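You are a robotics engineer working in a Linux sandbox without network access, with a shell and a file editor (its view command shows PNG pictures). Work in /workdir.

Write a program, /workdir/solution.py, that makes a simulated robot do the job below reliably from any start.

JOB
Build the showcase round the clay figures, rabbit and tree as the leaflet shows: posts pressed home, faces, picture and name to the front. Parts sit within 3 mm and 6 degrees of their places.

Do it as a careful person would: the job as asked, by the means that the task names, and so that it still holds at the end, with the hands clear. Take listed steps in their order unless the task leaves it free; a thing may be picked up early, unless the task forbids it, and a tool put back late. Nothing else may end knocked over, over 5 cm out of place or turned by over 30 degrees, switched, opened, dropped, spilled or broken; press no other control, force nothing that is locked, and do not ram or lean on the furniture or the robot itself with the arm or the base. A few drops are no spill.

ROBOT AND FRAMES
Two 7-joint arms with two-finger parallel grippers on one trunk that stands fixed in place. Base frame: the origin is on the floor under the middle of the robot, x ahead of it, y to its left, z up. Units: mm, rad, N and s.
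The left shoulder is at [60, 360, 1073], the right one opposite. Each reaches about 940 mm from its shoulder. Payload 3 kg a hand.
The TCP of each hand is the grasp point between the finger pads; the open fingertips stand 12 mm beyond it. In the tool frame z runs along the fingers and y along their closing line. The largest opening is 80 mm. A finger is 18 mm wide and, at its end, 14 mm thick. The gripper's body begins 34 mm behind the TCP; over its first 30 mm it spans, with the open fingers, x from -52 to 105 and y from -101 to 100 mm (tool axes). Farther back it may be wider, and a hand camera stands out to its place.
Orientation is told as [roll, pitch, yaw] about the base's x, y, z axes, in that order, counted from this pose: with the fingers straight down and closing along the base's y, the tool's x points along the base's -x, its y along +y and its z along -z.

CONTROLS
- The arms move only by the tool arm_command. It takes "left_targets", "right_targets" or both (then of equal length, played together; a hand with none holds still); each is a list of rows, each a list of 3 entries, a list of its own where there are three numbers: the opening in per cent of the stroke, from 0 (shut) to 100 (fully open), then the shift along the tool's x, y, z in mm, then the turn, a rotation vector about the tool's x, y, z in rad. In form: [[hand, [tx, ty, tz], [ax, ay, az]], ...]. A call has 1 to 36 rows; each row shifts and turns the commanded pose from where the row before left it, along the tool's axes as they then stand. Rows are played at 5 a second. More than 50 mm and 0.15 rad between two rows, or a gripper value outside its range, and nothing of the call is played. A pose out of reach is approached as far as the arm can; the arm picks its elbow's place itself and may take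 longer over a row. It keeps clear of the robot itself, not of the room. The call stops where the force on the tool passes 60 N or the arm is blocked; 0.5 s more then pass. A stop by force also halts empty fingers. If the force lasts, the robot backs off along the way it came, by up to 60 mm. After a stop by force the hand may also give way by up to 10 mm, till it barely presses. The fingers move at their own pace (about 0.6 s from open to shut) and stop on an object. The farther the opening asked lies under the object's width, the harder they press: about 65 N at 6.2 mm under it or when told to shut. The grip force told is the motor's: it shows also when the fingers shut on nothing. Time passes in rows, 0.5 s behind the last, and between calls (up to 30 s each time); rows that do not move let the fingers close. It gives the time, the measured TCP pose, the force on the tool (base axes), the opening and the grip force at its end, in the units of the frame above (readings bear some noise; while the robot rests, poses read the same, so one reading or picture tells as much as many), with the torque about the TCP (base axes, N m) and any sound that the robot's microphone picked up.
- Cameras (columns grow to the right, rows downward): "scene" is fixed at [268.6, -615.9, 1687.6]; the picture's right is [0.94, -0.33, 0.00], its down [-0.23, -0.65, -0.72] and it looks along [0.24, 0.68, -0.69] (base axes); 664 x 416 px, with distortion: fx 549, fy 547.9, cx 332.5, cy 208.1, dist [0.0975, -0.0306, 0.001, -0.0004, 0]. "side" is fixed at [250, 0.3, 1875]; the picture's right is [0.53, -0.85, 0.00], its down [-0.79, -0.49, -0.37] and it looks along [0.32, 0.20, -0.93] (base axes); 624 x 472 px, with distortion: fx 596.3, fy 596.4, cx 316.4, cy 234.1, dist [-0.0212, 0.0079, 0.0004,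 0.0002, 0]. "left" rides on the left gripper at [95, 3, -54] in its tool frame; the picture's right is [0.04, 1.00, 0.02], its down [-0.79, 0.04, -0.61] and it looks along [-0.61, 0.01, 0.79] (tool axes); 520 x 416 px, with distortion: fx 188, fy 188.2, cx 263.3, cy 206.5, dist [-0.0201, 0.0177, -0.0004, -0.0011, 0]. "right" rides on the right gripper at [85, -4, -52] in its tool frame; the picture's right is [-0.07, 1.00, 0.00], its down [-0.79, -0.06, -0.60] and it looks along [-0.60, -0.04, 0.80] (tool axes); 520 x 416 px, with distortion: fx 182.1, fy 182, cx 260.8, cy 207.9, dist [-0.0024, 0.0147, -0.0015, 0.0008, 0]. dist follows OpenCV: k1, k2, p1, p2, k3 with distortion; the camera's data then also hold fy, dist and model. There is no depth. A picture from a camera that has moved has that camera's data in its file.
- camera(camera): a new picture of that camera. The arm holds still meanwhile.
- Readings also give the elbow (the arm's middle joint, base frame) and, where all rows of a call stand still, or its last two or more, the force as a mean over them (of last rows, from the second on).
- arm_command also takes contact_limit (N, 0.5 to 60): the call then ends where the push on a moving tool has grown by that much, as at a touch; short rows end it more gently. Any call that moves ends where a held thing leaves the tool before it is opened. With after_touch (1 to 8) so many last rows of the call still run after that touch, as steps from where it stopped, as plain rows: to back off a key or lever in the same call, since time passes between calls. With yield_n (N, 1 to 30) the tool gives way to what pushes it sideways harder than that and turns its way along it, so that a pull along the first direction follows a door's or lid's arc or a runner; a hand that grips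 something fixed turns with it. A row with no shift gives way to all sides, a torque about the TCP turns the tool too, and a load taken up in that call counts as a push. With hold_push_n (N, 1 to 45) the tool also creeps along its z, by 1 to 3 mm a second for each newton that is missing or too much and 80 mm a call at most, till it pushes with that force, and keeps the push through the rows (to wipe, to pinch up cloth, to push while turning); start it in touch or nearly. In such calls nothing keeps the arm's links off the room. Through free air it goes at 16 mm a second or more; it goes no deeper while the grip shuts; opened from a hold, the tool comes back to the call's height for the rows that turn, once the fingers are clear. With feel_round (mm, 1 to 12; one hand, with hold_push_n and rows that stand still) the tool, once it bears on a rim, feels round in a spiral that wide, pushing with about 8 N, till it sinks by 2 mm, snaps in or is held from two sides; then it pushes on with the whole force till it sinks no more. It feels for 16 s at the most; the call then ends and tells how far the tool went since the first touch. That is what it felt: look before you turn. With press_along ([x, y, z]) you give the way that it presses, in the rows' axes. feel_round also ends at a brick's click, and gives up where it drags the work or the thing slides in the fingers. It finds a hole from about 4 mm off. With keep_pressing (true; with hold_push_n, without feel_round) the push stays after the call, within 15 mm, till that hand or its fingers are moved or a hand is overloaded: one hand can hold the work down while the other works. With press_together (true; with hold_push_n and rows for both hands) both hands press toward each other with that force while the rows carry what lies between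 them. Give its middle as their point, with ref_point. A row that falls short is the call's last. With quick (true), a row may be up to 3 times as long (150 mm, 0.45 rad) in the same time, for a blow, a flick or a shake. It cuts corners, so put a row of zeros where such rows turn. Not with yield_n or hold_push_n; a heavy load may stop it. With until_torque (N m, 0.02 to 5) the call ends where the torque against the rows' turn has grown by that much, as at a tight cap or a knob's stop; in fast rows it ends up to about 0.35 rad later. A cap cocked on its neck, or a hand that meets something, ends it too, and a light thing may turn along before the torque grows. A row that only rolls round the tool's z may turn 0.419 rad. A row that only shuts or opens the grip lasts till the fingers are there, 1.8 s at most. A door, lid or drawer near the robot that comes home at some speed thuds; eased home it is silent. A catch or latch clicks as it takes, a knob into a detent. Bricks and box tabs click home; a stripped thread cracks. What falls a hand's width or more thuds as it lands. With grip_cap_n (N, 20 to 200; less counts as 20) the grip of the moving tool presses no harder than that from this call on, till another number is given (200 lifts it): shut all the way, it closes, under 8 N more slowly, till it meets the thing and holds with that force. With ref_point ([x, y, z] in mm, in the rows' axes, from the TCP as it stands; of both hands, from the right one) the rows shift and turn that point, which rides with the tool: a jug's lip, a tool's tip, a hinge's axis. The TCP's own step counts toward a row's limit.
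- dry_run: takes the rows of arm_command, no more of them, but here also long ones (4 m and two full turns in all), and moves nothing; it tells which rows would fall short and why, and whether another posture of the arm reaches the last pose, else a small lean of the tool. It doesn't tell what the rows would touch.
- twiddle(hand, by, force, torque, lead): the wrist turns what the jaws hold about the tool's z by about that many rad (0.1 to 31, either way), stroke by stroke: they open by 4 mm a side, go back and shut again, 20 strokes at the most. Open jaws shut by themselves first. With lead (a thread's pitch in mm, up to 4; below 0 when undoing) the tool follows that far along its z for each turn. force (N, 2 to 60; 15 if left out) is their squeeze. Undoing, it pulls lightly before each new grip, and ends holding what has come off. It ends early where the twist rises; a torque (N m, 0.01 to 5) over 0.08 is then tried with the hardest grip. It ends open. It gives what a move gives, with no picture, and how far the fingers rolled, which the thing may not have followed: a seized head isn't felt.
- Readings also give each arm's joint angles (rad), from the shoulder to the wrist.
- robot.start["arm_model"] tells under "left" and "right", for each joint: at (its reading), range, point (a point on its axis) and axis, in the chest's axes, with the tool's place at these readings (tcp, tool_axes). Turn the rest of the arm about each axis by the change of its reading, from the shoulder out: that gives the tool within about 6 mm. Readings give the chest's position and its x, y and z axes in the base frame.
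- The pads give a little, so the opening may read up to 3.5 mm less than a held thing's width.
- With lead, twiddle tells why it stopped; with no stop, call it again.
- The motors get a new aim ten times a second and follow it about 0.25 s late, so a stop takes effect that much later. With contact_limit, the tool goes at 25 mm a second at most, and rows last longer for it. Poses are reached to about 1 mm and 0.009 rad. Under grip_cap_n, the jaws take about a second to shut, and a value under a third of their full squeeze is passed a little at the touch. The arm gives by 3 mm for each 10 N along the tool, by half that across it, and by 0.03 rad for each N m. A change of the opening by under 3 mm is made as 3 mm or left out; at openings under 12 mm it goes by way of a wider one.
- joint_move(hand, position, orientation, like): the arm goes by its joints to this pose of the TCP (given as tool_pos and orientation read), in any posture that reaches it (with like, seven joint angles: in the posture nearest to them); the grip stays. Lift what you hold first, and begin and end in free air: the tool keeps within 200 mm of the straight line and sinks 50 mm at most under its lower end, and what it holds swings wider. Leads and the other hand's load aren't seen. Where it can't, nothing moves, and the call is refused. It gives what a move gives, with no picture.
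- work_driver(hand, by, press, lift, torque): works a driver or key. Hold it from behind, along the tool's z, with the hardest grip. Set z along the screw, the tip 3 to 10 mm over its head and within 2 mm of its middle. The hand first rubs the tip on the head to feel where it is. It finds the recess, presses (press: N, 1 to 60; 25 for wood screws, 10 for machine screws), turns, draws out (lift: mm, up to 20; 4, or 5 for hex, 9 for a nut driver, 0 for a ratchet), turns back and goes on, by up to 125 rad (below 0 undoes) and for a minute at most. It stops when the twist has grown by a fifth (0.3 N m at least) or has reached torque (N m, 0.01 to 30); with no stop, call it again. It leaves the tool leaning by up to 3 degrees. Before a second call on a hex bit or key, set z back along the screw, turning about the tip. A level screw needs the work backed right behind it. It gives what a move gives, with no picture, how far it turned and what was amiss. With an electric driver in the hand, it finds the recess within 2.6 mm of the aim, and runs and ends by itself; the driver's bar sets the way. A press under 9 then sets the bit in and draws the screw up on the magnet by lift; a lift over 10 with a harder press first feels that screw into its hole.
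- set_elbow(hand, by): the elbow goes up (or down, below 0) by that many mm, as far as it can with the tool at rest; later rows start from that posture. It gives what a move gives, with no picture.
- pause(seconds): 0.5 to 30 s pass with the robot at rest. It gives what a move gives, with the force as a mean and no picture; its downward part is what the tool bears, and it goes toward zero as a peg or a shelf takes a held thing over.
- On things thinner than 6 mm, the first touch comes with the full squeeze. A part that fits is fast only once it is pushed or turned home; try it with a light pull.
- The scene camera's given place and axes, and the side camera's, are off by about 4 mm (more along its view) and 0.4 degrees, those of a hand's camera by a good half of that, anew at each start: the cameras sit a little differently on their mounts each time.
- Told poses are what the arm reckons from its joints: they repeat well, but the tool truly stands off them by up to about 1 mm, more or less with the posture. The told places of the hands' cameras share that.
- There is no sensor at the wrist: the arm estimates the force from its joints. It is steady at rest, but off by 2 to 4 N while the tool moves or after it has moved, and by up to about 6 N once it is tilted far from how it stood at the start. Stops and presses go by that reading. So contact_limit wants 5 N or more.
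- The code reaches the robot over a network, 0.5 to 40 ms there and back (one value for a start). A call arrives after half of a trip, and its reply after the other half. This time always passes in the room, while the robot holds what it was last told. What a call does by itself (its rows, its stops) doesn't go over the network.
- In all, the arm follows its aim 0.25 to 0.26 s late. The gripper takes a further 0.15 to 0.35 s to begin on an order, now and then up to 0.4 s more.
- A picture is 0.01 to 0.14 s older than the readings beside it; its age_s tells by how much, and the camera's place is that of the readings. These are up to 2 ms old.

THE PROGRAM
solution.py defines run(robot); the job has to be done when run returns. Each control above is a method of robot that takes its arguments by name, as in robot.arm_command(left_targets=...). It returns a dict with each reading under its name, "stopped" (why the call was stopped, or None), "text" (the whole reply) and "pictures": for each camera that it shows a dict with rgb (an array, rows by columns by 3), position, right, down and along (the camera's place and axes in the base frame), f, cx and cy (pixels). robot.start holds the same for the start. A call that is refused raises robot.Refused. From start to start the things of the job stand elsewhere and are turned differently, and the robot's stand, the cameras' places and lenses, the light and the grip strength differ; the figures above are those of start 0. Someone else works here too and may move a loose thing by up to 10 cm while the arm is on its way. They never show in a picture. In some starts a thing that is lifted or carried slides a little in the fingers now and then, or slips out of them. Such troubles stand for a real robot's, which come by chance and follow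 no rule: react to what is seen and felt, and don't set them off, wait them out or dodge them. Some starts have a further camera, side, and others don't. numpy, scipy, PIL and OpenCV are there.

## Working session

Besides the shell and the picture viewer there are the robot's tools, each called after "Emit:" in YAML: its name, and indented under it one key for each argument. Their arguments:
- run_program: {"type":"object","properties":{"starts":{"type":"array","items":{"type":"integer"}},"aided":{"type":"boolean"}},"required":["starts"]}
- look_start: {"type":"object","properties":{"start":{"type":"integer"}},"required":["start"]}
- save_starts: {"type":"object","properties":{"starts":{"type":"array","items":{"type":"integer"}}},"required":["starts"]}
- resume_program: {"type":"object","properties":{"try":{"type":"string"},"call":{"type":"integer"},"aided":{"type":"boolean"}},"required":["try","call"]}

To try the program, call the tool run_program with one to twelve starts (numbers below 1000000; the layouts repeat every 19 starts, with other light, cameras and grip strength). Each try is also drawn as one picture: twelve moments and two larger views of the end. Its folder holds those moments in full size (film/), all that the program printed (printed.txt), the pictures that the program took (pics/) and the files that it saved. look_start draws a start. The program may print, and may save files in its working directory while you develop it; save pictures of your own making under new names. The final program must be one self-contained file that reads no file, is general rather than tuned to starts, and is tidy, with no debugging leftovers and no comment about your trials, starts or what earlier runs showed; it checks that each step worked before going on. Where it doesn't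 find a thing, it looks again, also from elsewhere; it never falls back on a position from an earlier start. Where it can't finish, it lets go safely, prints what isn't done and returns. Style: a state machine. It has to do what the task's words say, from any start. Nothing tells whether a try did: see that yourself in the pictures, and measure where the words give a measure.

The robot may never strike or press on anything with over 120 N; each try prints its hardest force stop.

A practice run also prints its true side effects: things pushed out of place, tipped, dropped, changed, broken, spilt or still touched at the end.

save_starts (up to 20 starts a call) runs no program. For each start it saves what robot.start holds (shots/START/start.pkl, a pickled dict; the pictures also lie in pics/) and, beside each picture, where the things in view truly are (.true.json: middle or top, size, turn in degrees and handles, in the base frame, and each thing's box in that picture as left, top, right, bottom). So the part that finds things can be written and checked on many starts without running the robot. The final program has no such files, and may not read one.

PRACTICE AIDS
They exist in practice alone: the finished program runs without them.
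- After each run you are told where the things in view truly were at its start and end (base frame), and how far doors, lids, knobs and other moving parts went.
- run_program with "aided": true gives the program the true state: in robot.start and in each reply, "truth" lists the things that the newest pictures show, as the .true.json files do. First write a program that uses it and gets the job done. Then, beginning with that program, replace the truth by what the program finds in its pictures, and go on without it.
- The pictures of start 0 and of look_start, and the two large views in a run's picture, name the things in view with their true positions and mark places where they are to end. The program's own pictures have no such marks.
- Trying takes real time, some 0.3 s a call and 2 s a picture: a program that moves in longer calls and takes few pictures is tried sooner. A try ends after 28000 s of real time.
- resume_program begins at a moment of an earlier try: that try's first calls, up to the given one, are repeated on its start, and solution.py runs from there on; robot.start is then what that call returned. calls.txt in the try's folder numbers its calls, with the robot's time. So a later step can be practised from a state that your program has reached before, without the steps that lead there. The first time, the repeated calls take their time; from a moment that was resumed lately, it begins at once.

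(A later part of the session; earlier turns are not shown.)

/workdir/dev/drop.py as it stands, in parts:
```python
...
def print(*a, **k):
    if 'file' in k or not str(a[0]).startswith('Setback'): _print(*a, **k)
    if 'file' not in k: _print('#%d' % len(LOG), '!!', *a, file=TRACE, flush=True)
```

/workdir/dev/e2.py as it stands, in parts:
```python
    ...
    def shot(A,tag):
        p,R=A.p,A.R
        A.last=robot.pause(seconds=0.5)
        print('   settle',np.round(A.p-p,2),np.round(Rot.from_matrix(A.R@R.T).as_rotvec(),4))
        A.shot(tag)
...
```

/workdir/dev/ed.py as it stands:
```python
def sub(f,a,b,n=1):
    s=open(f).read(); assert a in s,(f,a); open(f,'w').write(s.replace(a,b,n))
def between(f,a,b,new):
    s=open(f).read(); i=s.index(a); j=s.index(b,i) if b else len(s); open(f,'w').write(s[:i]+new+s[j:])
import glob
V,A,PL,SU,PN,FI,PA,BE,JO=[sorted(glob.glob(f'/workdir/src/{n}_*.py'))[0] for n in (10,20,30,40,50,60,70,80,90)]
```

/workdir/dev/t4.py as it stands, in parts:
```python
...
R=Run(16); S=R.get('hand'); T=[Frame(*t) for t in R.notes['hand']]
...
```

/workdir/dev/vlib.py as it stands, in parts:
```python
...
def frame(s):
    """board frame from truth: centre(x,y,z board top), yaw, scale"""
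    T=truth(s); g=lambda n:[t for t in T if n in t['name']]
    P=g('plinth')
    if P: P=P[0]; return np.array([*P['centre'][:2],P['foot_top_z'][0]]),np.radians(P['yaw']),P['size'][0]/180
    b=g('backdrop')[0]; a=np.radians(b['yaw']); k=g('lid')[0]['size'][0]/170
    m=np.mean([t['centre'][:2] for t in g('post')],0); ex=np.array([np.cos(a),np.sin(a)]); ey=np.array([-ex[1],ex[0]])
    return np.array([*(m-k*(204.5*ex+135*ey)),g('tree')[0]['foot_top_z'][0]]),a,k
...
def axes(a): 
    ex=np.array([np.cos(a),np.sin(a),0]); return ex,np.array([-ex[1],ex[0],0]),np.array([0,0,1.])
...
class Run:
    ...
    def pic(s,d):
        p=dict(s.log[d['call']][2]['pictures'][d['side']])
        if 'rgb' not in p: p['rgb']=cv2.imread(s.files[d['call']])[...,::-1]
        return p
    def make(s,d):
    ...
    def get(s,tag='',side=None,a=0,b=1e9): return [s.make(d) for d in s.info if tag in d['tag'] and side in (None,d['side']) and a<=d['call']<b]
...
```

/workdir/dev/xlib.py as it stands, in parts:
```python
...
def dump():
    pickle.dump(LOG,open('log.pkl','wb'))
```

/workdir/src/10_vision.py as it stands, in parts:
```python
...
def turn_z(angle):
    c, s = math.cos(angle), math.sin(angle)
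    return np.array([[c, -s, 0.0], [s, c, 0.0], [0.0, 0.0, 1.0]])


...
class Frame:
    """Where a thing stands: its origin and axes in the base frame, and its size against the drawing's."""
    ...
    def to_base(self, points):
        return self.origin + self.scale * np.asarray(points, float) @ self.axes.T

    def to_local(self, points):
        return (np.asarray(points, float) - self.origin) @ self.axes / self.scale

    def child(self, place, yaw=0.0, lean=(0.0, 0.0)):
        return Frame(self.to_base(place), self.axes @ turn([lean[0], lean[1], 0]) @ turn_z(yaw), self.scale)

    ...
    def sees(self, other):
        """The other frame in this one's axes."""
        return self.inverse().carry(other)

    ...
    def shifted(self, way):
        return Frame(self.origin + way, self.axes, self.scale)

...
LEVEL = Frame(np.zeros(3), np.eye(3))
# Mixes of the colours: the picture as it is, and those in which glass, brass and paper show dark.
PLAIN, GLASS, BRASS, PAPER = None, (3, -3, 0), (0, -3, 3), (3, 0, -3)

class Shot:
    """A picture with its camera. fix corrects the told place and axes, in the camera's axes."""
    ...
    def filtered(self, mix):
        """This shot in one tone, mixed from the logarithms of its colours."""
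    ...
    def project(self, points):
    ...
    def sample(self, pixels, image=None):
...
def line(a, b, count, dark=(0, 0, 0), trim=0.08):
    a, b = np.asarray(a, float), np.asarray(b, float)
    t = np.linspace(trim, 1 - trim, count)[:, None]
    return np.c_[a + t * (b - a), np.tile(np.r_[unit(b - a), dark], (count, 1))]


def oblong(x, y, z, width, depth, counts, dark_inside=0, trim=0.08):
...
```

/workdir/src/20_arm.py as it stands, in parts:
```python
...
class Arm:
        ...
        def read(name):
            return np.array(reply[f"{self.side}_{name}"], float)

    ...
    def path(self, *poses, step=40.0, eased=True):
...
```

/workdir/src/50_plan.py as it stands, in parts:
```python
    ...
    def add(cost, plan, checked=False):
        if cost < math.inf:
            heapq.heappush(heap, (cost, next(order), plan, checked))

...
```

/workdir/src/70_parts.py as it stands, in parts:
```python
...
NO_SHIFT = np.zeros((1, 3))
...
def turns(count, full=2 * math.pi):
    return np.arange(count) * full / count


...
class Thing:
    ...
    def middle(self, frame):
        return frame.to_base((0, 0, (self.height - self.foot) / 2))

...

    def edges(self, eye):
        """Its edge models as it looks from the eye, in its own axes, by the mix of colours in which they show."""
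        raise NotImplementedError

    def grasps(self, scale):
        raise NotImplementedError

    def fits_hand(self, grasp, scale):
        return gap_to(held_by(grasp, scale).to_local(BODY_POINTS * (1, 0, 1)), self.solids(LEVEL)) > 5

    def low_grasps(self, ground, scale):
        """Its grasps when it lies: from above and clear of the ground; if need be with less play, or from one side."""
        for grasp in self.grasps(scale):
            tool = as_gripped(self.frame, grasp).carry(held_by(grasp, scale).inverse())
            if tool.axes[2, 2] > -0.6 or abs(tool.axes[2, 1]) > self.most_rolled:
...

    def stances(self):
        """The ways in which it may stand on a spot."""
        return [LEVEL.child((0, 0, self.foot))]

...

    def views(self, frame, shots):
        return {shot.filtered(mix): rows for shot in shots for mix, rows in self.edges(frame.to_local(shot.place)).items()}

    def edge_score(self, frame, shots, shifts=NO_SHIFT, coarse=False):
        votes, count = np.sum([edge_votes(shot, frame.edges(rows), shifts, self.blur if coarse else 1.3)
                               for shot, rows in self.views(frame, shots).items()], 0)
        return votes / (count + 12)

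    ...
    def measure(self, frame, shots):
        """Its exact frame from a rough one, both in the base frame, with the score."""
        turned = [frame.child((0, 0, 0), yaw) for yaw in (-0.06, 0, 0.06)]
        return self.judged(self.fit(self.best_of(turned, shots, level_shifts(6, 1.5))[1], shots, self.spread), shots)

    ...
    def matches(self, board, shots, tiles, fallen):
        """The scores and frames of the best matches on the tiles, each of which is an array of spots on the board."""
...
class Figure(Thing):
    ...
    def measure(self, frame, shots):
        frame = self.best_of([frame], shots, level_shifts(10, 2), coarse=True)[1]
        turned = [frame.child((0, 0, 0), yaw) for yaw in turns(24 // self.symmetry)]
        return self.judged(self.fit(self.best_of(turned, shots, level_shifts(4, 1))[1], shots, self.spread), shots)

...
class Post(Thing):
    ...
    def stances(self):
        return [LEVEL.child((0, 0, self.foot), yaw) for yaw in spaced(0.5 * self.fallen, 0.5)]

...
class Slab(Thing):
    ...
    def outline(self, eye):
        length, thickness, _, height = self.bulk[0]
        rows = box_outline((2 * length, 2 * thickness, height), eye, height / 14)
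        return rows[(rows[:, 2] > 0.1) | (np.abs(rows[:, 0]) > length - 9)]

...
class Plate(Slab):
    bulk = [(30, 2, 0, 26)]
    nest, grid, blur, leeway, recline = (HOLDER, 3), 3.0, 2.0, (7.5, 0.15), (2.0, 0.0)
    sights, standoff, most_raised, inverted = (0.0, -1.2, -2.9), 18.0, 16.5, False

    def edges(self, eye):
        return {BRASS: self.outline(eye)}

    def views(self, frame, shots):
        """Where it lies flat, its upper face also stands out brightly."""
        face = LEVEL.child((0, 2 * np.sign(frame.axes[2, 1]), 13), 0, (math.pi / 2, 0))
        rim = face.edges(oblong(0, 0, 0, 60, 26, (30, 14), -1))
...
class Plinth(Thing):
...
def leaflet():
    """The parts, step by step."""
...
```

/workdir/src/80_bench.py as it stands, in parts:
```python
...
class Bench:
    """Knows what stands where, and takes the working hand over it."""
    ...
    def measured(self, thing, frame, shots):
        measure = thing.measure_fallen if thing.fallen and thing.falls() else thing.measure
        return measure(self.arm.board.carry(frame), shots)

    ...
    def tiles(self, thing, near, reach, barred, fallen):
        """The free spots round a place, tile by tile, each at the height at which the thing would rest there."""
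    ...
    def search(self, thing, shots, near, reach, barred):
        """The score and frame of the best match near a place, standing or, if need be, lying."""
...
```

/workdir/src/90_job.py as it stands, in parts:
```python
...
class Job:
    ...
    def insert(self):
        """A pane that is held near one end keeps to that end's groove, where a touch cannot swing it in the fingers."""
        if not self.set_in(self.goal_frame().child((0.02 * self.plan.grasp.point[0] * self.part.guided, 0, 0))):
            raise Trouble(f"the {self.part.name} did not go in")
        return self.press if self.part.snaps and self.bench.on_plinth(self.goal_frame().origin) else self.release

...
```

View /workdir/v/a.png

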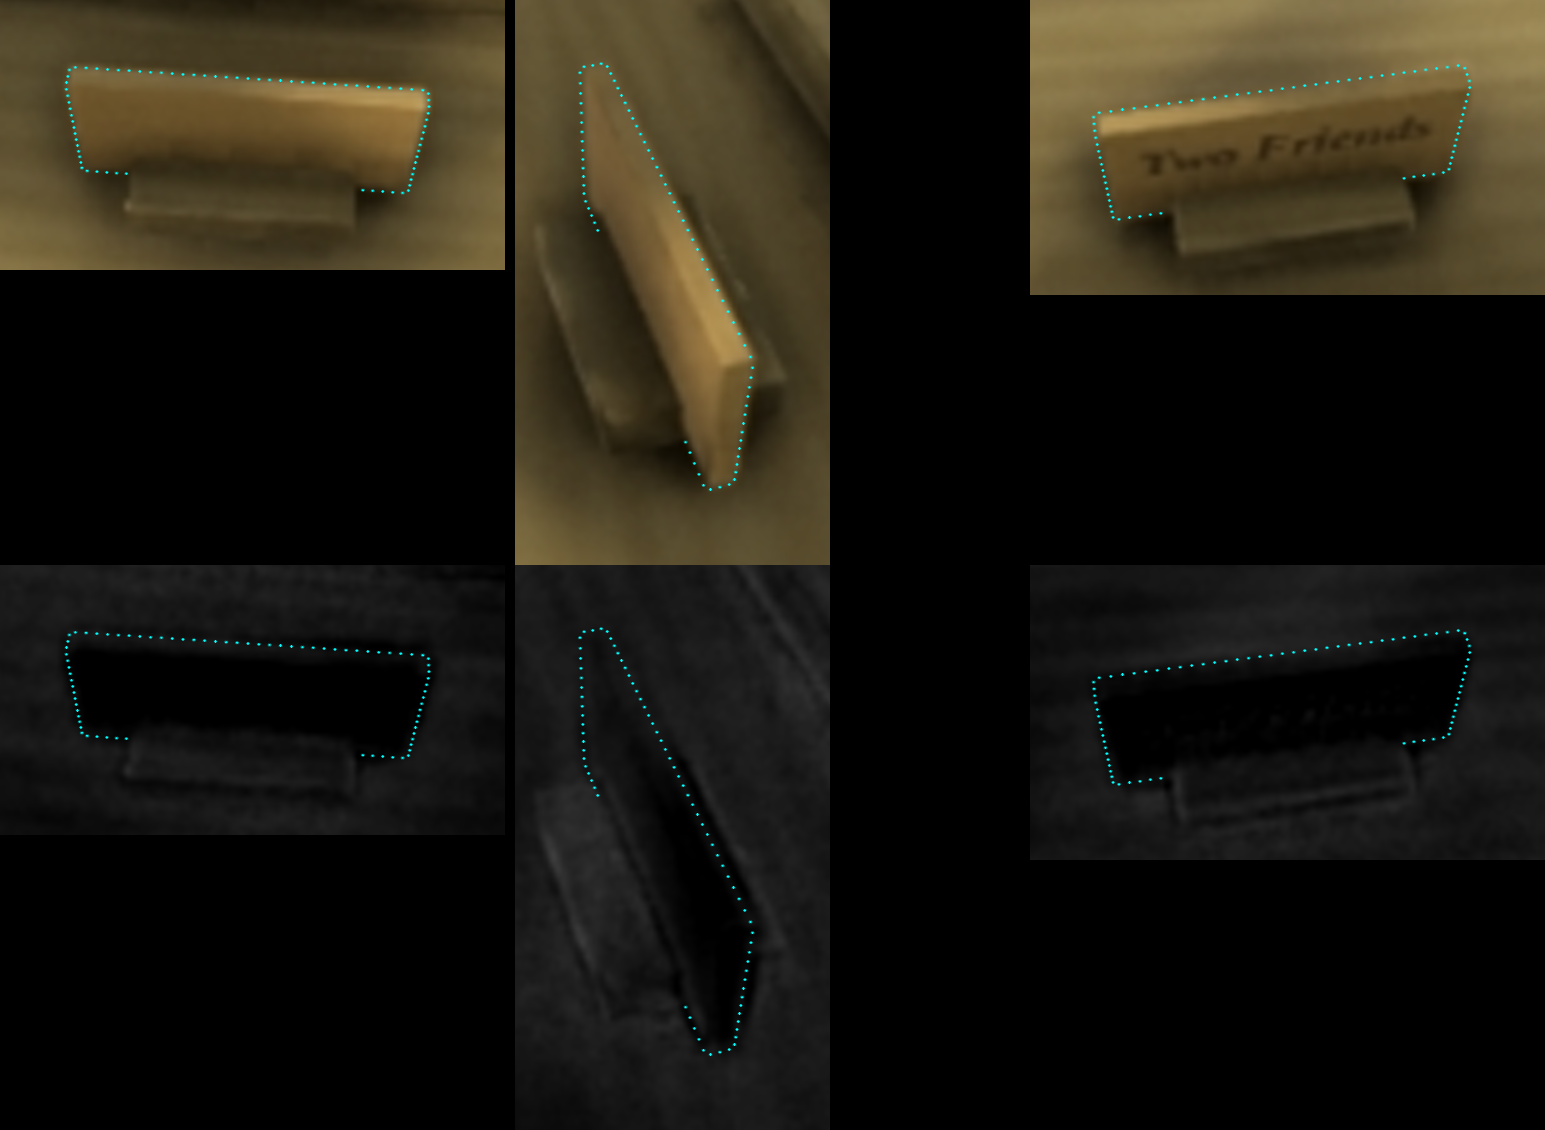

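```bash
cd /workdir && cat > dev/t50.py <<'EOF'
# plate / lid close shots with truth from all trace runs
import sys; sys.path.insert(0,'/workdir/dev')
from vlib import *
import os
F_='/workdir/dev/plate_all.pkl'
if not os.path.exists(F_):
    out=[]
    for run in sorted(os.listdir('/workdir/runs')):
        if run[:3] not in ('019','020','021','022','023','024'): continue
        try: R=Run(run)
        except Exception as e: print(run,e); continue
        S=R.notes['states']; n=0
        for a,b in zip(S,S[1:]):
            if a['part']==13 and a['state'] in ('inspect','check','scan') or (a['state']=='scan' and b['part']==13):
                ds=[d for d in R.info if a['call']<=d['call']<b['call']]
                if a['state']=='scan': ds=ds[:2]
                T=[t for d in ds for t in R.log[d['call']][2].get('truth') or [] if 'name plate' in t['name']]
                if not T or len(ds)<2 or (n>5 and T[-1]['tilt']<20): continue
                n+=1
                out.append(dict(run=run,call=a['call'],state=a['state'],truth=T[-1],board=ds[0]['board'],shots=[dict(pic=R.pic(d),d=d,tone=R.make(d).tone) for d in ds]))
    pickle.dump(out,open(F_,'wb'))
D=pickle.load(open(F_,'rb'))
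def mk(o):
    d=o['d']; sh=Shot(o['pic'],d['fix']); sh.free=np.unpackbits(d['free'])[:sh.free.size].reshape(sh.free.shape); sh.tool=Frame(*d['tool']); sh.tone=o['tone']; return sh
def true_frame(o):
    t=o['truth']; return Frame([*t['centre'][:2],t['foot_top_z'][0]],turn_z(np.radians(t['yaw'])),o['board'][2])
if __name__=='__main__':
    print(len(D)); X=[]
    for o in D:
        if o['truth']['tilt']>20 or o['state']!='inspect': continue
        T=true_frame(o); B=Frame(*o['board']); 
        if B.sees(T).origin[1]<30: continue
        top=[];face=[];bg=[]
        for s in o['shots']:
            sh=mk(s); x=np.linspace(-27,27,20); sg=np.sign(T.to_local(sh.place)[1])
            g=lambda y,z: sh.sample(sh.project(T.to_base(np.c_[x,x*0+y,x*0+z])))
            top.append(g(0,26)); face.append(g(2*sg,22)); bg.append(g(-8*sg,28))
        L=lambda a: np.log(np.vstack(a)+5).mean(0); c=lambda v:(v[0]-v[1],v[2]-v[1],v[1])
        X.append([*c(L(top)-L(bg)),*c(L(face)-L(bg))]); print(o['run'][9:],sh.tone.round(),np.array(X[-1]))
    print(np.mean(X,0),np.std(X,0))
EOF
OMP_NUM_THREADS=1 python dev/t50.py | awk '!s[$1]++' | tail -40; grep -n -A4 "^def tint" src/*.py; grep -n "filtered(" src/*.py
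```

```text
190
326 [139. 127. 105.] [ 0.02 -0.25  0.31  0.07 -0.4   0.08]
327 [138. 147. 135.] [-0.05 -0.19  0.05 -0.02 -0.35 -0.17]
330 [128. 131. 113.] [-0.01 -0.3   0.34  0.05 -0.52  0.1 ]
340 [147. 137. 118.] [-0.05 -0.11  0.6   0.01 -0.22  0.35]
342 [156. 142. 118.] [ 0.   -0.13  0.41  0.06 -0.37  0.17]
343 [ 98. 101.  86.] [ 0.01 -0.11  0.45  0.06 -0.25  0.1 ]
351 [115. 116.  98.] [-0.1  -0.47  0.44 -0.07 -0.81  0.03]
353 [137. 119. 105.] [-0.07 -0.2   0.37 -0.03 -0.38  0.11]
354 [151. 132. 113.] [ 0.01 -0.12  0.29  0.06 -0.27  0.03]
357 [129. 121. 113.] [-0.08 -0.14  0.91 -0.04 -0.3   0.55]
362 [145. 132. 101.] [-0.05 -0.27  0.5  -0.   -0.55  0.26]
364 [136. 123. 104.] [-0.1  -0.23  0.58 -0.06 -0.41  0.34]
366 [119. 125. 104.] [-0.03 -0.15  0.5   0.02 -0.27  0.27]
382 [112. 101. 100.] [-0.02 -0.17  0.58  0.04 -0.31  0.35]
388 [132. 122. 109.] [-0.04 -0.22  0.4  -0.01 -0.42  0.27]
399 [123. 111.  91.] [-0.07 -0.35  0.33 -0.03 -0.55  0.11]
400 [125. 109.  93.] [ 0.04 -0.27  0.44  0.12 -0.45  0.18]
402 [159. 128. 108.] [-0.05 -0.2   0.52 -0.   -0.43  0.25]
406 [124. 113.  88.] [-0.04 -0.23  0.39 -0.   -0.37  0.16]
408 [154. 130. 109.] [-0.01 -0.24  0.3   0.04 -0.44  0.05]
409 [124. 118. 108.] [-0.07 -0.34  0.37 -0.03 -0.54  0.11]
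412 [132. 118.  91.] [ 0.03 -0.13  0.25  0.13 -0.33  0.03]
413 [151. 156. 141.] [-0.03 -0.28  0.39  0.01 -0.44  0.13]
414 [101.  90.  76.] [-0.05 -0.24  0.57 -0.   -0.44  0.31]
420 [106.  96.  83.] [-0.04 -0.1   0.48  0.01 -0.21  0.28]
422 [136. 128. 110.] [ 0.04 -0.03  0.38  0.09 -0.13  0.13]
423 [105. 105.  88.] [-0.01 -0.25  0.36  0.04 -0.46  0.19]
424 [133. 134. 118.] [-0.04 -0.07  0.37 -0.01 -0.17  0.15]
426 [144. 137. 139.] [-0.01 -0.37  0.29  0.03 -0.66  0.16]
434 [149. 139. 135.] [-0.05 -0.25  0.21 -0.01 -0.35 -0.05]
435 [139. 122. 116.] [ 0.02 -0.26  0.46  0.07 -0.45  0.17]
436 [115. 105.  85.] [ 0.01 -0.14  0.32  0.08 -0.42  0.19]
[-0.03 -0.2   0.43  0.02 -0.37  0.18] [0.04 0.1  0.18 0.05 0.15 0.15]
src/60_figures.py:49:def tint(rgb):
src/60_figures.py-50-    """Colours as red against green, blue against yellow and brightness, each as a logarithm."""
src/60_figures.py-51-    mix = np.array([[1, -0.5, 1 / 3], [-1, -0.5, 1 / 3], [0, 1, 1 / 3]], np.float32)
src/60_figures.py-52-    return np.log(np.maximum(rgb, 0) + 10) @ mix
src/60_figures.py-53-
src/10_vision.py:97:    def filtered(self, mix):
src/40_survey.py:34:        views.append(shot.filtered(PAPER))
src/70_parts.py:159:        return {shot.filtered(mix): rows for shot in shots for mix, rows in self.edges(frame.to_local(shot.place)).items()}
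```

```bash
cd /workdir && sed -n '/^def line/,/^def in_picture/p' src/10_vision.py && sed -n '/^def find_edges/,$p' src/10_vision.py && cat > dev/t51.py <<'EOF'
import sys; sys.path.insert(0,'/workdir/dev')
from t50 import *
def top(n=24): return np.vstack([line((-30,2*s,26),(30,2*s,26),n,(0,s,0),0.04) for s in (-1,1)])
def variant(name):
    B2=(-2.5,-1,3.5)
    f={'V0':lambda s,e:{BRASS:s.outline(e)},
       'V1':lambda s,e:{B2:s.outline(e)},
       'V2':lambda s,e:{B2:s.outline(e),PLAIN:top()},
       'V3':lambda s,e:{B2:s.outline(e),PLAIN:np.vstack([top(),(lambda r:r[r[:,2]<25.9]*([1]*6+[0]*3))(s.outline(e))])},
       'V4':lambda s,e:{B2:s.outline(e),PLAIN:(lambda r:np.where((r[:,2]<25.9)[:,None],r*([1]*6+[0]*3),r*([1]*6+[-1]*3)))(s.outline(e))},
       'V5':lambda s,e:{B2:s.outline(e),PLAIN:(lambda r:r[r[:,2]>25.9]*([1]*6+[-1]*3))(s.outline(e))},
       }[name]
    return type('P',(Plate,),dict(edges=f))('name plate')
if __name__=='__main__':
  for v in sys.argv[1:]:
    p=variant(v); rng=np.random.default_rng(0); X={}; low=[]
    for o in D:
        if o['truth']['tilt']>10 or o['state']=='scan' or len(o['shots'])!=3: continue
        T=true_frame(o); B=Frame(*o['board']); q=B.sees(T).origin; S=[mk(s) for s in o['shots']]
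        if np.linalg.norm((S[0].tool.origin-T.origin)[:2])>60: continue
        kind='slot' if abs(q[0])<60 else 'holder' if q[1]>30 else 'pad'
        s,f=p.measure(T.shifted(rng.normal(0,1,3)*(2,2,1)),S); e=T.sees(f)
        fs=max(p.measure(T.shifted(T.axes@(0,d,0)),S)[0] for d in (-28,28))
        X.setdefault(kind,[]).append([s,*e.origin,np.degrees(e.yaw),fs]); low.append((round(s,2),o['run'][9:],kind))
    for k,x in X.items():
        x=np.array(x); print(v,k,len(x),'s min %.2f mean %.2f'%(x[:,0].min(),x[:,0].mean()),'err mean',x[:,1:5].mean(0),'sd',x[:,1:5].std(0),'max',np.abs(x[:,1:5]).max(0),'false %.2f %.2f'%(x[:,5].mean(),x[:,5].max()))
    print(sorted(low)[:5])
EOF
export OMP_NUM_THREADS=1; (python dev/t51.py V0 V1 V2 > /tmp/a.txt &  python dev/t51.py V3 V4 V5 > /tmp/b.txt; wait); cat /tmp/a.txt /tmp/b.txt | sed 's/np.float64//g'
```

```text
def line(a, b, count, dark=(0, 0, 0), trim=0.08):
    a, b = np.asarray(a, float), np.asarray(b, float)
    t = np.linspace(trim, 1 - trim, count)[:, None]
    return np.c_[a + t * (b - a), np.tile(np.r_[unit(b - a), dark], (count, 1))]


def oblong(x, y, z, width, depth, counts, dark_inside=0, trim=0.08):
    w, d = width / 2, depth / 2
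    rows = []
    for s in (-1, 1):
        rows.append(line((x - w, y + s * d, z), (x + w, y + s * d, z), counts[0], (0, -s * dark_inside, 0), trim))
        rows.append(line((x + s * w, y - d, z), (x + s * w, y + d, z), counts[1], (-s * dark_inside, 0, 0), trim))
    return np.vstack(rows)


def ring(x, y, z, radius, count, dark_inside=0):
    a = (np.arange(count) + 0.5) * 2 * math.pi / count
    out = np.c_[np.cos(a), np.sin(a), np.zeros(count)]
    return np.c_[(x, y, z) + radius * out, -out[:, 1], out[:, 0], out[:, 2], -dark_inside * out]


def box_outline(size, eye, step):
    """The outline, dark inside, of a box that stands on the origin."""
    half, middle, rows = np.array(size) / 2, np.array([0, 0, size[2] / 2]), []
    for axis, s, t in itertools.product(range(3), (-1, 1), (-1, 1)):
        along, first, second = np.roll(np.eye(3), -axis, 0) * [[1], [s], [t]]
        centre = middle + (first + second) * half
        if ((eye - centre) @ first > 0) != ((eye - centre) @ second > 0):
            count = math.ceil(size[axis] / step)
            rows.append(line(centre - along * half, centre + along * half, count, -first - second, 0.5 / count))
    return np.vstack(rows)


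def in_picture(shot, edges):
def find_edges(shot, edges, reach):
    """Looks across each model edge for the picture's edge: normals, places and whether one was found."""
    at, along, across, sign = in_picture(shot, edges)
    steps = np.arange(-reach - 1.5, reach + 1.6, 0.5)
    spots = at[:, None, None] + steps[:, None, None] * across[:, None, None]
    profile = shot.sample(spots + np.array([-1.2, 0, 1.2])[:, None] * along[:, None, None]).mean(2)
    slope = (profile[:, 4:] + profile[:, 3:-1] - profile[:, 1:-3] - profile[:, :-4]) / 3
    steps = steps[2:-2]
    strength = np.where(sign[:, None] == 0, np.sqrt((slope ** 2).mean(2)), -sign[:, None] * slope.mean(2))
    mid = strength[:, 1:-1]
    peaks = np.where((mid >= strength[:, :-2]) & (mid > strength[:, 2:]), mid, 0)
    best = np.argmax(peaks * np.exp(-0.5 * (steps[1:-1] / reach) ** 2), 1)
    rows = np.arange(len(at))
    a, b, c = (strength[rows, best + i] for i in range(3))
    shift = steps[best + 1] + 0.25 * np.clip((c - a) / np.maximum(2 * b - a - c, 1e-6), -1, 1)
    found = (peaks[rows, best] > 2.0) & shot.holds(at)
    return across, at + shift[:, None] * across, found


Fit = namedtuple("Fit", "x share rms spread")


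def fit_edges(shots, model, start, spread, reaches=(5, 3, 2), visible=None, prior=None):
    """Fits the numbers of model(x, shot) to the edges in the shots; spread says how far each may stray."""
    x, spread = np.array(start, float), np.array(spread, float)
    prior = x.copy() if prior is None else np.array(prior, float)
    for reach in reaches:
        targets, wanted = [], 0
        for shot in shots:
            edges = model(x, shot)
            across, place, found = find_edges(shot, edges, reach)
            pixels = shot.project(edges[:, :3])
            seen = shot.shows(pixels) if visible is None else shot.holds(pixels) & visible(x, shot, edges)
            wanted += seen.sum()
            targets.append((across, place, found & seen))

        def misses(values):
            parts = []
            for shot, (across, place, use) in zip(shots, targets):
                points = model(values, shot)[use, :3]
                parts.append(np.sum((shot.project(points) - place[use]) * across[use], 1))
            return np.concatenate(parts)

        miss = misses(x)
        jacobian = np.array([misses(x + step) - miss for step in np.diag(spread * 1e-3)]).T * 1e3
        change = np.zeros(len(x))
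        for width in (reach, reach / 2, reach / 4, reach / 5):
            weight = 1 / (1 + ((miss + jacobian @ change) / width) ** 2) ** 2
            normal = jacobian.T @ (jacobian * weight[:, None]) + np.eye(len(x))
            change = -np.linalg.solve(normal, jacobian.T @ (weight * miss) + (x - prior) / spread)
        x = x + change * spread
    miss = misses(x)
    good = np.abs(miss) < 0.8
    rms = float(np.sqrt(np.mean(miss[good] ** 2))) if good.any() else 9.0
    return Fit(x, good.sum() / max(wanted, 12), rms, np.sqrt(np.diag(np.linalg.inv(normal))) * spread)
V0 holder 34 s min 0.36 mean 0.63 err mean [-0.3  -0.45  0.7   0.51] sd [0.59 0.47 0.59 0.53] max [1.72 1.51 2.04 1.63] false 0.10 0.20
V0 pad 25 s min 0.50 mean 0.67 err mean [ 0.16  0.14 -0.13  0.54] sd [0.44 0.64 0.43 0.41] max [0.92 1.39 0.94 1.45] false 0.05 0.13
V0 slot 27 s min 0.38 mean 0.47 err mean [-0.85  1.42  0.31  0.42] sd [1.33 0.79 1.15 0.57] max [2.59 2.73 3.58 1.78] false 0.14 0.22
[((0.36), '422', 'holder'), ((0.38), '382', 'slot'), ((0.41), '327', 'slot'), ((0.41), '340', 'slot'), ((0.42), '366', 'slot')]
V1 holder 34 s min 0.44 mean 0.64 err mean [-0.34 -0.47  0.76  0.41] sd [0.63 0.46 0.66 0.61] max [1.66 1.51 2.36 1.63] false 0.12 0.20
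V1 pad 25 s min 0.50 mean 0.68 err mean [ 0.14  0.18 -0.05  0.59] sd [0.46 0.67 0.43 0.43] max [1.   1.61 0.82 1.47] false 0.08 0.18
V1 slot 27 s min 0.34 mean 0.42 err mean [-0.68  1.54  0.33  0.38] sd [1.5  0.85 1.26 0.89] max [2.52 2.53 3.02 3.4 ] false 0.16 0.22
[((0.34), '327', 'slot'), ((0.34), '340', 'slot'), ((0.34), '413', 'slot'), ((0.35), '366', 'slot'), ((0.35), '382', 'slot')]
V2 holder 34 s min 0.42 mean 0.58 err mean [-0.19 -0.04 -0.14  0.27] sd [0.57 0.45 0.6  0.38] max [1.67 1.39 2.02 1.02] false 0.07 0.12
V2 pad 25 s min 0.39 mean 0.50 err mean [ 0.13 -0.13 -0.23  0.23] sd [0.44 0.76 0.5  0.43] max [1.03 1.85 1.08 1.2 ] false 0.06 0.11
V2 slot 27 s min 0.26 mean 0.37 err mean [-0.27 -0.45  1.12  1.7 ] sd [1.17 0.92 1.71 1.12] max [2.46 3.23 5.1  2.92] false 0.13 0.17
[((0.26), '406', 'slot'), ((0.28), '412', 'slot'), ((0.28), '413', 'slot'), ((0.3), '340', 'slot'), ((0.32), '366', 'slot')]
V3 holder 34 s min 0.46 mean 0.58 err mean [-0.14 -0.11 -0.11 -0.01] sd [0.57 0.42 0.59 0.33] max [1.66 1.32 1.95 0.65] false 0.11 0.15
V3 pad 25 s min 0.43 mean 0.52 err mean [ 0.11  0.02 -0.24  0.08] sd [0.43 0.65 0.41 0.33] max [0.97 1.46 0.86 0.72] false 0.09 0.13
V3 slot 27 s min 0.26 mean 0.40 err mean [ 0.07 -0.25  1.34  0.1 ] sd [0.66 0.81 2.02 0.56] max [1.37 2.62 5.02 1.51] false 0.14 0.18
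[((0.26), '413', 'slot'), ((0.3), '340', 'slot'), ((0.3), '406', 'slot'), ((0.31), '420', 'slot'), ((0.35), '412', 'slot')]
V4 holder 34 s min 0.44 mean 0.58 err mean [-0.13 -0.11 -0.15  0.04] sd [0.57 0.43 0.57 0.33] max [1.66 1.31 1.91 0.62] false 0.12 0.15
V4 pad 25 s min 0.39 mean 0.53 err mean [ 0.11  0.08 -0.33  0.07] sd [0.43 0.58 0.54 0.33] max [0.95 1.13 1.96 0.8 ] false 0.09 0.14
V4 slot 27 s min 0.35 mean 0.45 err mean [0.08 0.09 1.61 0.54] sd [0.56 0.65 1.51 0.71] max [1.3  1.55 5.24 1.84] false 0.15 0.21
[((0.35), '340', 'slot'), ((0.35), '413', 'slot'), ((0.38), '406', 'slot'), ((0.39), '327', 'pad'), ((0.4), '366', 'slot')]
V5 holder 34 s min 0.43 mean 0.58 err mean [-0.14 -0.07 -0.12  0.59] sd [0.58 0.47 0.56 0.43] max [1.64 1.35 1.99 1.64] false 0.09 0.14
V5 pad 25 s min 0.33 mean 0.50 err mean [ 0.1   0.01 -0.34  0.35] sd [0.44 0.64 0.5  0.43] max [1.   1.41 1.59 1.22] false 0.05 0.13
V5 slot 27 s min 0.29 mean 0.42 err mean [-0.14  0.06  1.2   1.54] sd [1.25 0.84 1.56 1.22] max [2.11 1.77 5.15 3.17] false 0.14 0.20
[((0.29), '413', 'slot'), ((0.33), '327', 'pad'), ((0.33), '366', 'slot'), ((0.33), '406', 'slot'), ((0.34), '340', 'slot')]
```

```bash
cd /workdir && python - <<'EOF'
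s=open('dev/t51.py').read()
s=s.replace("       }[name]","""       'V6':lambda s,e:(lambda r:{B2:r,PLAIN:np.where((r[:,2]<25.9)[:,None],r*([1]*6+[0]*3),r*([1]*6+[-1]*3))})((lambda r:r[r[:,2]>7])(s.outline(e))),
       'V7':lambda s,e:(lambda r:{(-1.5,-2.5,4):r,PLAIN:np.where((r[:,2]<25.9)[:,None],r*([1]*6+[0]*3),r*([1]*6+[-1]*3))})((lambda r:r[(r[:,2]>7)&(np.abs(r[:,0])>12)])(s.outline(e))),
       'V8':lambda s,e:(lambda r:{(-1.5,-2.5,4):r,PLAIN:r*([1]*6+[0]*3)})((lambda r:r[(r[:,2]>7)&(np.abs(r[:,0])>12)])(s.outline(e))),
       }[name]""")
open('dev/t51.py','w').write(s)
EOF
cat > dev/t52.py <<'EOF'
# plate search in scan shots: true against false score
import sys; sys.path.insert(0,'/workdir/dev')
from t51 import *
import types
for v in sys.argv[1:]:
    p=variant(v); X=[]; seen=set()
    for o in D:
        if o['truth']['tilt']>10 or o['state']!='scan' or o['run'] in seen or o['run'][:3] not in ('023','024'): continue
        T=true_frame(o); B=Frame(*o['board']); q=B.sees(T).origin; S=[mk(s) for s in o['shots']]
        if q[1]<30: continue
        seen.add(o['run'])
        b=Bench.__new__(Bench); b.parts=sum(leaflet(),[])[:-1]; b.plinth=Plinth(b.parts); b.load=None; b.stock=[]; b.arm=types.SimpleNamespace(board=B)
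        for x in b.parts: x.built=True; x.frame=x.home
        M=p.matches(B,S,b.tiles(p,(180,20),165,[],False),False); d=[np.linalg.norm(f.origin-T.origin) for s,f in M]
        X.append((max([s for (s,f),e in zip(M,d) if e<5],default=0),max([s for (s,f),e in zip(M,d) if e>15],default=0),int(o['run'][9:])))
    X=np.array(X); print(v,'true',np.sort(X[:,0])[:5],X[:,0].mean(),'false',np.sort(X[:,1])[-5:],'margin',np.sort(X[:,0]-X[:,1])[:3])
EOF
export OMP_NUM_THREADS=1; (python dev/t51.py V6 V7 V8 > /tmp/a.txt &&  python dev/t52.py V0 V4 >> /tmp/a.txt &  python dev/t52.py V6 V7 V8 > /tmp/b.txt; wait); cat /tmp/a.txt /tmp/b.txt | sed 's/np.float64//g'
```

```text
V6 holder 34 s min 0.41 mean 0.56 err mean [-0.15 -0.09 -0.16  0.06] sd [0.57 0.46 0.56 0.31] max [1.67 1.46 1.98 0.79] false 0.12 0.17
V6 pad 25 s min 0.31 mean 0.48 err mean [ 0.12  0.11 -0.34  0.11] sd [0.44 0.63 0.48 0.38] max [0.98 1.23 1.34 1.02] false 0.09 0.15
V6 slot 27 s min 0.28 mean 0.43 err mean [0.07 0.04 0.52 0.31] sd [0.57 0.58 1.59 0.81] max [1.37 1.38 4.66 2.3 ] false 0.17 0.23
[((0.28), '413', 'slot'), ((0.31), '327', 'pad'), ((0.32), '340', 'slot'), ((0.35), '406', 'slot'), ((0.36), '412', 'slot')]
V7 holder 34 s min 0.43 mean 0.58 err mean [-0.15 -0.07 -0.13  0.04] sd [0.56 0.43 0.55 0.29] max [1.67 1.26 1.9  0.63] false 0.11 0.16
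V7 pad 25 s min 0.37 mean 0.51 err mean [ 0.13  0.1  -0.33  0.06] sd [0.44 0.59 0.55 0.34] max [0.99 1.2  1.95 0.62] false 0.09 0.14
V7 slot 27 s min 0.37 mean 0.47 err mean [ 0.09 -0.09  0.64  0.22] sd [0.54 0.56 1.22 0.77] max [1.26 1.34 3.57 2.1 ] false 0.15 0.21
[((0.37), '327', 'pad'), ((0.37), '413', 'slot'), ((0.39), '340', 'slot'), ((0.4), '435', 'slot'), ((0.41), '406', 'slot')]
V8 holder 34 s min 0.46 mean 0.62 err mean [-0.17 -0.1  -0.19  0.02] sd [0.58 0.44 0.58 0.36] max [1.66 1.45 1.91 0.82] false 0.24 0.29
V8 pad 25 s min 0.51 mean 0.64 err mean [ 0.14  0.12 -0.39  0.07] sd [0.45 0.61 0.52 0.35] max [1.07 1.24 1.96 0.74] false 0.16 0.23
V8 slot 27 s min 0.40 mean 0.48 err mean [ 0.07 -0.07  0.37  0.19] sd [0.55 0.56 0.97 0.69] max [1.28 1.35 2.13 2.28] false 0.21 0.26
[((0.4), '413', 'slot'), ((0.43), '406', 'slot'), ((0.44), '340', 'slot'), ((0.44), '412', 'slot'), ((0.45), '366', 'slot')]
V0 true [0.46 0.49 0.53 0.54 0.62] 0.6186320153382933 false [0.   0.   0.39 0.45 0.46] margin [0.   0.08 0.15]
V4 true [0.43 0.47 0.47 0.55 0.59] 0.5887722152283703 false [0.   0.   0.42 0.44 0.45] margin [0.03 0.13 0.18]
V6 true [0.4  0.45 0.45 0.52 0.55] 0.571408182939728 false [0.49 0.49 0.5  0.51 0.54] margin [-0.07 -0.02  0.01]
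V7 true [0.39 0.48 0.5  0.53 0.53] 0.5724659295278449 false [0.43 0.43 0.44 0.47 0.58] margin [0.03 0.05 0.06]
V8 true [0.53 0.53 0.54 0.55 0.55] 0.5998412704526551 false [0.47 0.48 0.49 0.5  0.56] margin [0.04 0.05 0.06]
```

```bash
cd /workdir && python - <<'EOF'
s=open('dev/t51.py').read()
s=s.replace("       }[name]","""       'V9':lambda s,e:(lambda r:{(-1.5,-2.5,4):r,PLAIN:r*([1]*6+[0]*3)})((lambda r:r[(np.abs(r[:,0])>12)])(s.outline(e))),
       'VA':lambda s,e:(lambda r:{(-1.5,-2.5,4):r,PLAIN:r*([1]*6+[0]*3)})((lambda r:r[(np.abs(r[:,0])>20)])(s.outline(e))),
       }[name]""")
open('dev/t51.py','w').write(s)
s=open('dev/t52.py').read()
s=s.replace("    X=np.array(X)","        if X[-1][1]>0.44: print(X[-1][2],np.round(X[-1][:2],2),B.sees(max([m for m,e in zip(M,d) if e>15],key=lambda m:m[0])[1]).origin.round())\n    X=np.array(X)")
open('dev/t52.py','w').write(s)
EOF
export OMP_NUM_THREADS=1; (python dev/t51.py V9 VA > /tmp/a.txt &&  python dev/t52.py V8 >> /tmp/a.txt &  python dev/t52.py V9 VA > /tmp/b.txt; wait); cat /tmp/a.txt /tmp/b.txt | sed 's/np.float64//g'
```

```text
V9 holder 34 s min 0.48 mean 0.63 err mean [-0.15 -0.11 -0.19  0.  ] sd [0.58 0.42 0.56 0.35] max [1.65 1.3  1.82 0.64] false 0.20 0.24
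V9 pad 25 s min 0.51 mean 0.65 err mean [ 0.12  0.08 -0.35  0.08] sd [0.44 0.58 0.52 0.34] max [1.   1.12 1.96 0.77] false 0.15 0.20
V9 slot 27 s min 0.43 mean 0.49 err mean [0.04 0.08 1.61 0.53] sd [0.57 0.59 1.16 0.64] max [1.21 1.54 4.07 1.83] false 0.19 0.21
[((0.43), '413', 'slot'), ((0.44), '406', 'slot'), ((0.45), '340', 'slot'), ((0.45), '366', 'slot'), ((0.45), '424', 'slot')]
VA holder 34 s min 0.49 mean 0.63 err mean [-0.14 -0.09 -0.21  0.01] sd [0.56 0.4  0.53 0.34] max [1.6  1.04 1.77 0.71] false 0.17 0.23
VA pad 25 s min 0.50 mean 0.65 err mean [ 0.11  0.06 -0.32  0.09] sd [0.44 0.57 0.5  0.34] max [1.   1.11 1.84 0.89] false 0.14 0.18
VA slot 27 s min 0.42 mean 0.48 err mean [ 0.07 -0.    1.93  0.42] sd [0.51 0.55 1.11 0.63] max [1.11 1.53 3.66 1.96] false 0.16 0.19
[((0.42), '413', 'slot'), ((0.43), '406', 'slot'), ((0.44), '340', 'slot'), ((0.44), '366', 'slot'), ((0.45), '408', 'slot')]
400 [0.63 0.46] [152. 126.  16.]
406 [0.61 0.47] [ 69. 144.  -0.]
408 [0.61 0.44] [ 39. 102.  -0.]
409 [0.66 0.5 ] [ 69. 144.  -0.]
412 [0.53 0.49] [ 79. 162.   0.]
414 [0.61 0.56] [ -9. -78.   0.]
420 [0.55 0.44] [ 27. -92.   0.]
422 [0.54 0.48] [252. 123.  14.]
423 [0.61 0.44] [ -4. -85.   0.]
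426 [0.55 0.47] [ 30. -91.  -1.]
435 [0.53 0.44] [199. 110.  -1.]
V8 true [0.53 0.53 0.54 0.55 0.55] 0.5998412704526551 false [0.47 0.48 0.49 0.5  0.56] margin [0.04 0.05 0.06]
406 [0.61 0.45] [155. 133.  13.]
414 [0.63 0.54] [ -3. -77.   0.]
420 [0.52 0.45] [  2. -91.  -0.]
423 [0.63 0.47] [  0. -91.  -0.]
V9 true [0.   0.43 0.52 0.53 0.54] 0.5637549000015887 false [0.43 0.45 0.45 0.47 0.54] margin [-0.43  0.02  0.06]
399 [0.63 0.49] [217. -72.  10.]
400 [0.63 0.45] [197. 178. -10.]
402 [0.63 0.44] [43. 97. -1.]
406 [0.59 0.48] [117. 153.  14.]
408 [0.61 0.46] [196. -98.   0.]
412 [0.52 0.46] [ 57. 104.  -2.]
414 [0.62 0.51] [ -5. -81.   0.]
420 [0.52 0.46] [213. -81.   0.]
423 [0.62 0.51] [  0. -91.  -0.]
426 [0.56 0.44] [ 59. 104.  -0.]
434 [0.64 0.48] [  3. -87.  -0.]
435 [0.   0.45] [200. 113.  -0.]
436 [0.65 0.46] [ -3. -91.   0.]
VA true [0.   0.46 0.5  0.52 0.52] 0.5577803055329342 false [0.48 0.48 0.49 0.51 0.51] margin [-0.45  0.03  0.06]
```

```bash
cd /workdir && python - <<'EOF'
s=open('dev/t51.py').read()
s=s.replace("       }[name]","       }[name[:2]]")
s=s.replace("    return type('P',(Plate,),dict(edges=f))('name plate')","""    class P(Plate):
        def edges(s,e):
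            d=f(s,e); return {k:v for k,v in d.items() if k or not s.only}
        only=False
        def brass(s,frame,shots,shifts=NO_SHIFT,coarse=False):
            s.only=True; r=s.edge_score(frame,shots,shifts,coarse); s.only=False; return r
        def score(s,frame,shots,shifts=NO_SHIFT,coarse=False):
            return (s.brass if coarse and 'c' in name else s.edge_score)(frame,shots,shifts,coarse)
        def judged(s,frame,shots):
            t=s.edge_score(frame,shots)[0]
            return (min(t,1.2*s.brass(frame,shots)[0]) if 'j' in name else t),frame
    return P('name plate')""")
open('dev/t51.py','w').write(s)
EOF
export OMP_NUM_THREADS=1; (python dev/t51.py V9cj VAcj > /tmp/a.txt &&  python dev/t52.py VAc >> /tmp/a.txt &  python dev/t52.py V9cj VAcj > /tmp/b.txt; wait); cat /tmp/a.txt /tmp/b.txt | sed 's/np.float64//g'
```

```text
V9cj holder 34 s min 0.39 mean 0.63 err mean [-0.15 -0.11 -0.19  0.  ] sd [0.58 0.42 0.56 0.35] max [1.65 1.3  1.82 0.64] false 0.11 0.16
V9cj pad 25 s min 0.51 mean 0.65 err mean [ 0.12  0.08 -0.35  0.08] sd [0.44 0.58 0.52 0.34] max [1.   1.12 1.96 0.77] false 0.07 0.19
V9cj slot 27 s min 0.42 mean 0.48 err mean [0.04 0.08 1.61 0.53] sd [0.57 0.59 1.16 0.64] max [1.21 1.54 4.07 1.83] false 0.16 0.21
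[((0.39), '422', 'holder'), ((0.42), '340', 'slot'), ((0.43), '413', 'slot'), ((0.44), '366', 'slot'), ((0.44), '382', 'slot')]
VAcj holder 34 s min 0.43 mean 0.63 err mean [-0.14 -0.09 -0.21  0.01] sd [0.56 0.4  0.53 0.34] max [1.6  1.04 1.77 0.71] false 0.08 0.13
VAcj pad 25 s min 0.50 mean 0.65 err mean [ 0.11  0.06 -0.32  0.09] sd [0.44 0.57 0.5  0.34] max [1.   1.11 1.84 0.89] false 0.06 0.16
VAcj slot 27 s min 0.42 mean 0.48 err mean [ 0.07 -0.    1.93  0.42] sd [0.51 0.55 1.11 0.63] max [1.11 1.53 3.66 1.96] false 0.13 0.19
[((0.42), '366', 'slot'), ((0.42), '413', 'slot'), ((0.43), '340', 'slot'), ((0.43), '406', 'slot'), ((0.43), '422', 'holder')]
VAc true [0.   0.45 0.5  0.52 0.53] 0.55746470105297 false [0.   0.   0.   0.39 0.42] margin [0.   0.03 0.17]
V9cj true [0.   0.4  0.52 0.53 0.54] 0.5621285242695313 false [0.   0.   0.41 0.41 0.41] margin [-0.01  0.    0.13]
VAcj true [0.   0.41 0.5  0.52 0.53] 0.5550149995966738 false [0.   0.   0.   0.39 0.42] margin [-0.01  0.    0.17]
```

```bash
cd /workdir && cat > dev/t53.py <<'EOF'
# plate pipeline: search in the scan shots, then measure in the following close shots
import sys; sys.path.insert(0,'/workdir/dev')
from t50 import *
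import types
lying=sys.argv[1]=='lying'; X=[]; seen=set()
for o,c in zip(D,D[1:]):
    if o['state']!='scan' or c['state']!='inspect' or (o['truth']['tilt']>20)!=lying or (o['run'] in seen and not lying): continue
    if not lying and o['run'][:3] not in ('023','024'): continue
    if lying and sum(r==o['run'] for r in X)>1: continue
    seen.add(o['run']); X.append(o['run']); p=Plate('name plate'); p.fallen=lying
    B=Frame(*o['board']); S=[mk(s) for s in o['shots']]; C=[mk(s) for s in c['shots']]; t=np.array(o['truth']['centre'])
    b=Bench.__new__(Bench); b.parts=sum(leaflet(),[])[:-1]; b.plinth=Plinth(b.parts); b.load=None; b.stock=[]; b.arm=types.SimpleNamespace(board=B)
    for x in b.parts: x.built=True; x.frame=x.home
    s,f=b.search(p,S,(180,20),165,[]); e=np.linalg.norm(p.middle(f)-t)
    if np.linalg.norm((C[0].tool.origin-t)[:2])>60: print(o['run'],'%.2f %.1f elsewhere'%(s,e)); continue
    if e>20: f=f.shifted(t-p.middle(f))
    s2,g=b.measured(p,B.sees(f),C); print(o['run'][9:],'%.2f %.1f -> %.2f %.1f'%(s,e,s2,np.linalg.norm(p.middle(g)-t)),end=' | ')
EOF
export OMP_NUM_THREADS=1; python dev/t53.py lying > /tmp/c.txt & 
sleep 5; cat > /tmp/e.py <<'EOF'
exec(open('/workdir/dev/ed.py').read())
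sub(V,'(3, -3, 0), (0, -3, 3), (3, 0, -3)','(3, -3, 0), (-1.5, -2.5, 4), (3, 0, -3)')
sub(PA,'''    def edges(self, eye):
        return {BRASS: self.outline(eye)}
''','''    def edges(self, eye):
        """Its ends and corners, by which it differs from any long edge."""
        rows = self.outline(eye)
        rows = rows[np.abs(rows[:, 0]) > 20]
        return {BRASS: rows, PLAIN: np.c_[rows[:, :6], np.zeros((len(rows), 3))]}
''')
sub(PA,'''                               for shot, rows in self.views(frame, shots).items()], 0)
        return votes / (count + 12)''','''                               for shot, rows in self.views(frame, shots, coarse).items()], 0)
        return votes / (count + 12)''')
sub(PA,'''    def views(self, frame, shots):
        return {shot.filtered''','''    def views(self, frame, shots, coarse=False):
        return {shot.filtered''')
between(PA,'''    def edges(self, eye):
        """Its ends and corners''','''    def stances(self):
        return [LEVEL.child((0, 0, 0), yaw) for yaw in turns(18''','''    def edges(self, eye):
        """Its ends and corners, by which it differs from any long edge."""
        rows = self.outline(eye)
        return {BRASS: rows[np.abs(rows[:, 0]) > 20]}

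    def views(self, frame, shots, coarse=False):
        """Its colour finds it and the plain picture sharpens the fit; where it lies flat, its upper face is bright."""
        views = super().views(frame, shots)
        if abs(frame.axes[2, 1]) > 0.8:
            face = LEVEL.child((0, 2 * np.sign(frame.axes[2, 1]), 13), 0, (math.pi / 2, 0))
            return views | dict.fromkeys(shots, face.edges(oblong(0, 0, 0, 60, 26, (30, 14), -1)))
        return views | {shot: views[shot.filtered(BRASS)] * (np.arange(9) < 6) for shot in shots if not coarse}

''')
sub(PA,'''    sights, standoff, most_raised, inverted = (0.0, -1.2, -2.9), 18.0, 16.5, False''','''    sure, sights, standoff, most_raised, inverted = 0.37, (0.0, -1.2, -2.9), 18.0, 16.5, False''')
EOF
python /tmp/e.py; python dev/t53.py standing > /tmp/a.txt;  python dev/t53.py lying > /tmp/b.txt; wait; for f in c b a; do cat /tmp/$f.txt; echo; echo; done
```

```text
342 0.62 2.2 -> 0.66 1.1 | 020_start343 0.49 1.6 elsewhere
020_start343 0.49 1.6 elsewhere
351 0.75 0.8 -> 0.77 0.4 | 351 0.74 6.0 -> 0.77 0.8 | 353 0.63 0.7 -> 0.68 1.0 | 353 0.63 0.3 -> 0.67 1.0 | 354 0.48 1.2 -> 0.51 1.5 | 354 0.45 2.1 -> 0.50 2.1 | 362 0.63 0.9 -> 0.70 1.0 | 364 0.66 1.0 -> 0.68 0.6 | 364 0.69 1.4 -> 0.70 0.4 | 

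342 0.66 3.1 -> 0.69 1.1 | 020_start343 0.58 1.4 elsewhere
020_start343 0.59 1.8 elsewhere
351 0.76 1.5 -> 0.78 0.4 | 351 0.76 3.0 -> 0.78 0.9 | 353 0.63 0.6 -> 0.69 1.0 | 353 0.63 1.7 -> 0.69 1.1 | 354 0.51 2.7 -> 0.53 0.6 | 354 0.50 2.6 -> 0.53 0.7 | 362 0.64 1.0 -> 0.72 1.0 | 364 0.60 8.8 -> 0.46 3.3 | 364 0.68 1.7 -> 0.70 0.4 | 

399 0.63 1.2 -> 0.65 0.6 | 400 0.63 0.4 -> 0.68 0.2 | 402 0.63 2.0 -> 0.65 1.2 | 406 0.59 1.2 -> 0.66 0.5 | 408 0.61 1.6 -> 0.66 1.2 | 409 0.66 0.9 -> 0.68 0.6 | 412 0.53 3.8 -> 0.57 0.9 | 413 0.63 1.2 -> 0.68 0.8 | 414 0.62 0.7 -> 0.65 0.5 | 420 0.52 1.3 -> 0.61 1.2 | 422 0.45 0.1 -> 0.49 0.6 | 423 0.62 0.8 -> 0.66 0.3 | 424 0.50 1.4 -> 0.49 0.9 | 426 0.56 0.8 -> 0.62 1.1 | 434 0.64 1.5 -> 0.64 1.7 | 435 0.61 7.3 -> 0.52 4.3 | 436 0.65 1.7 -> 0.65 1.4 | 
```

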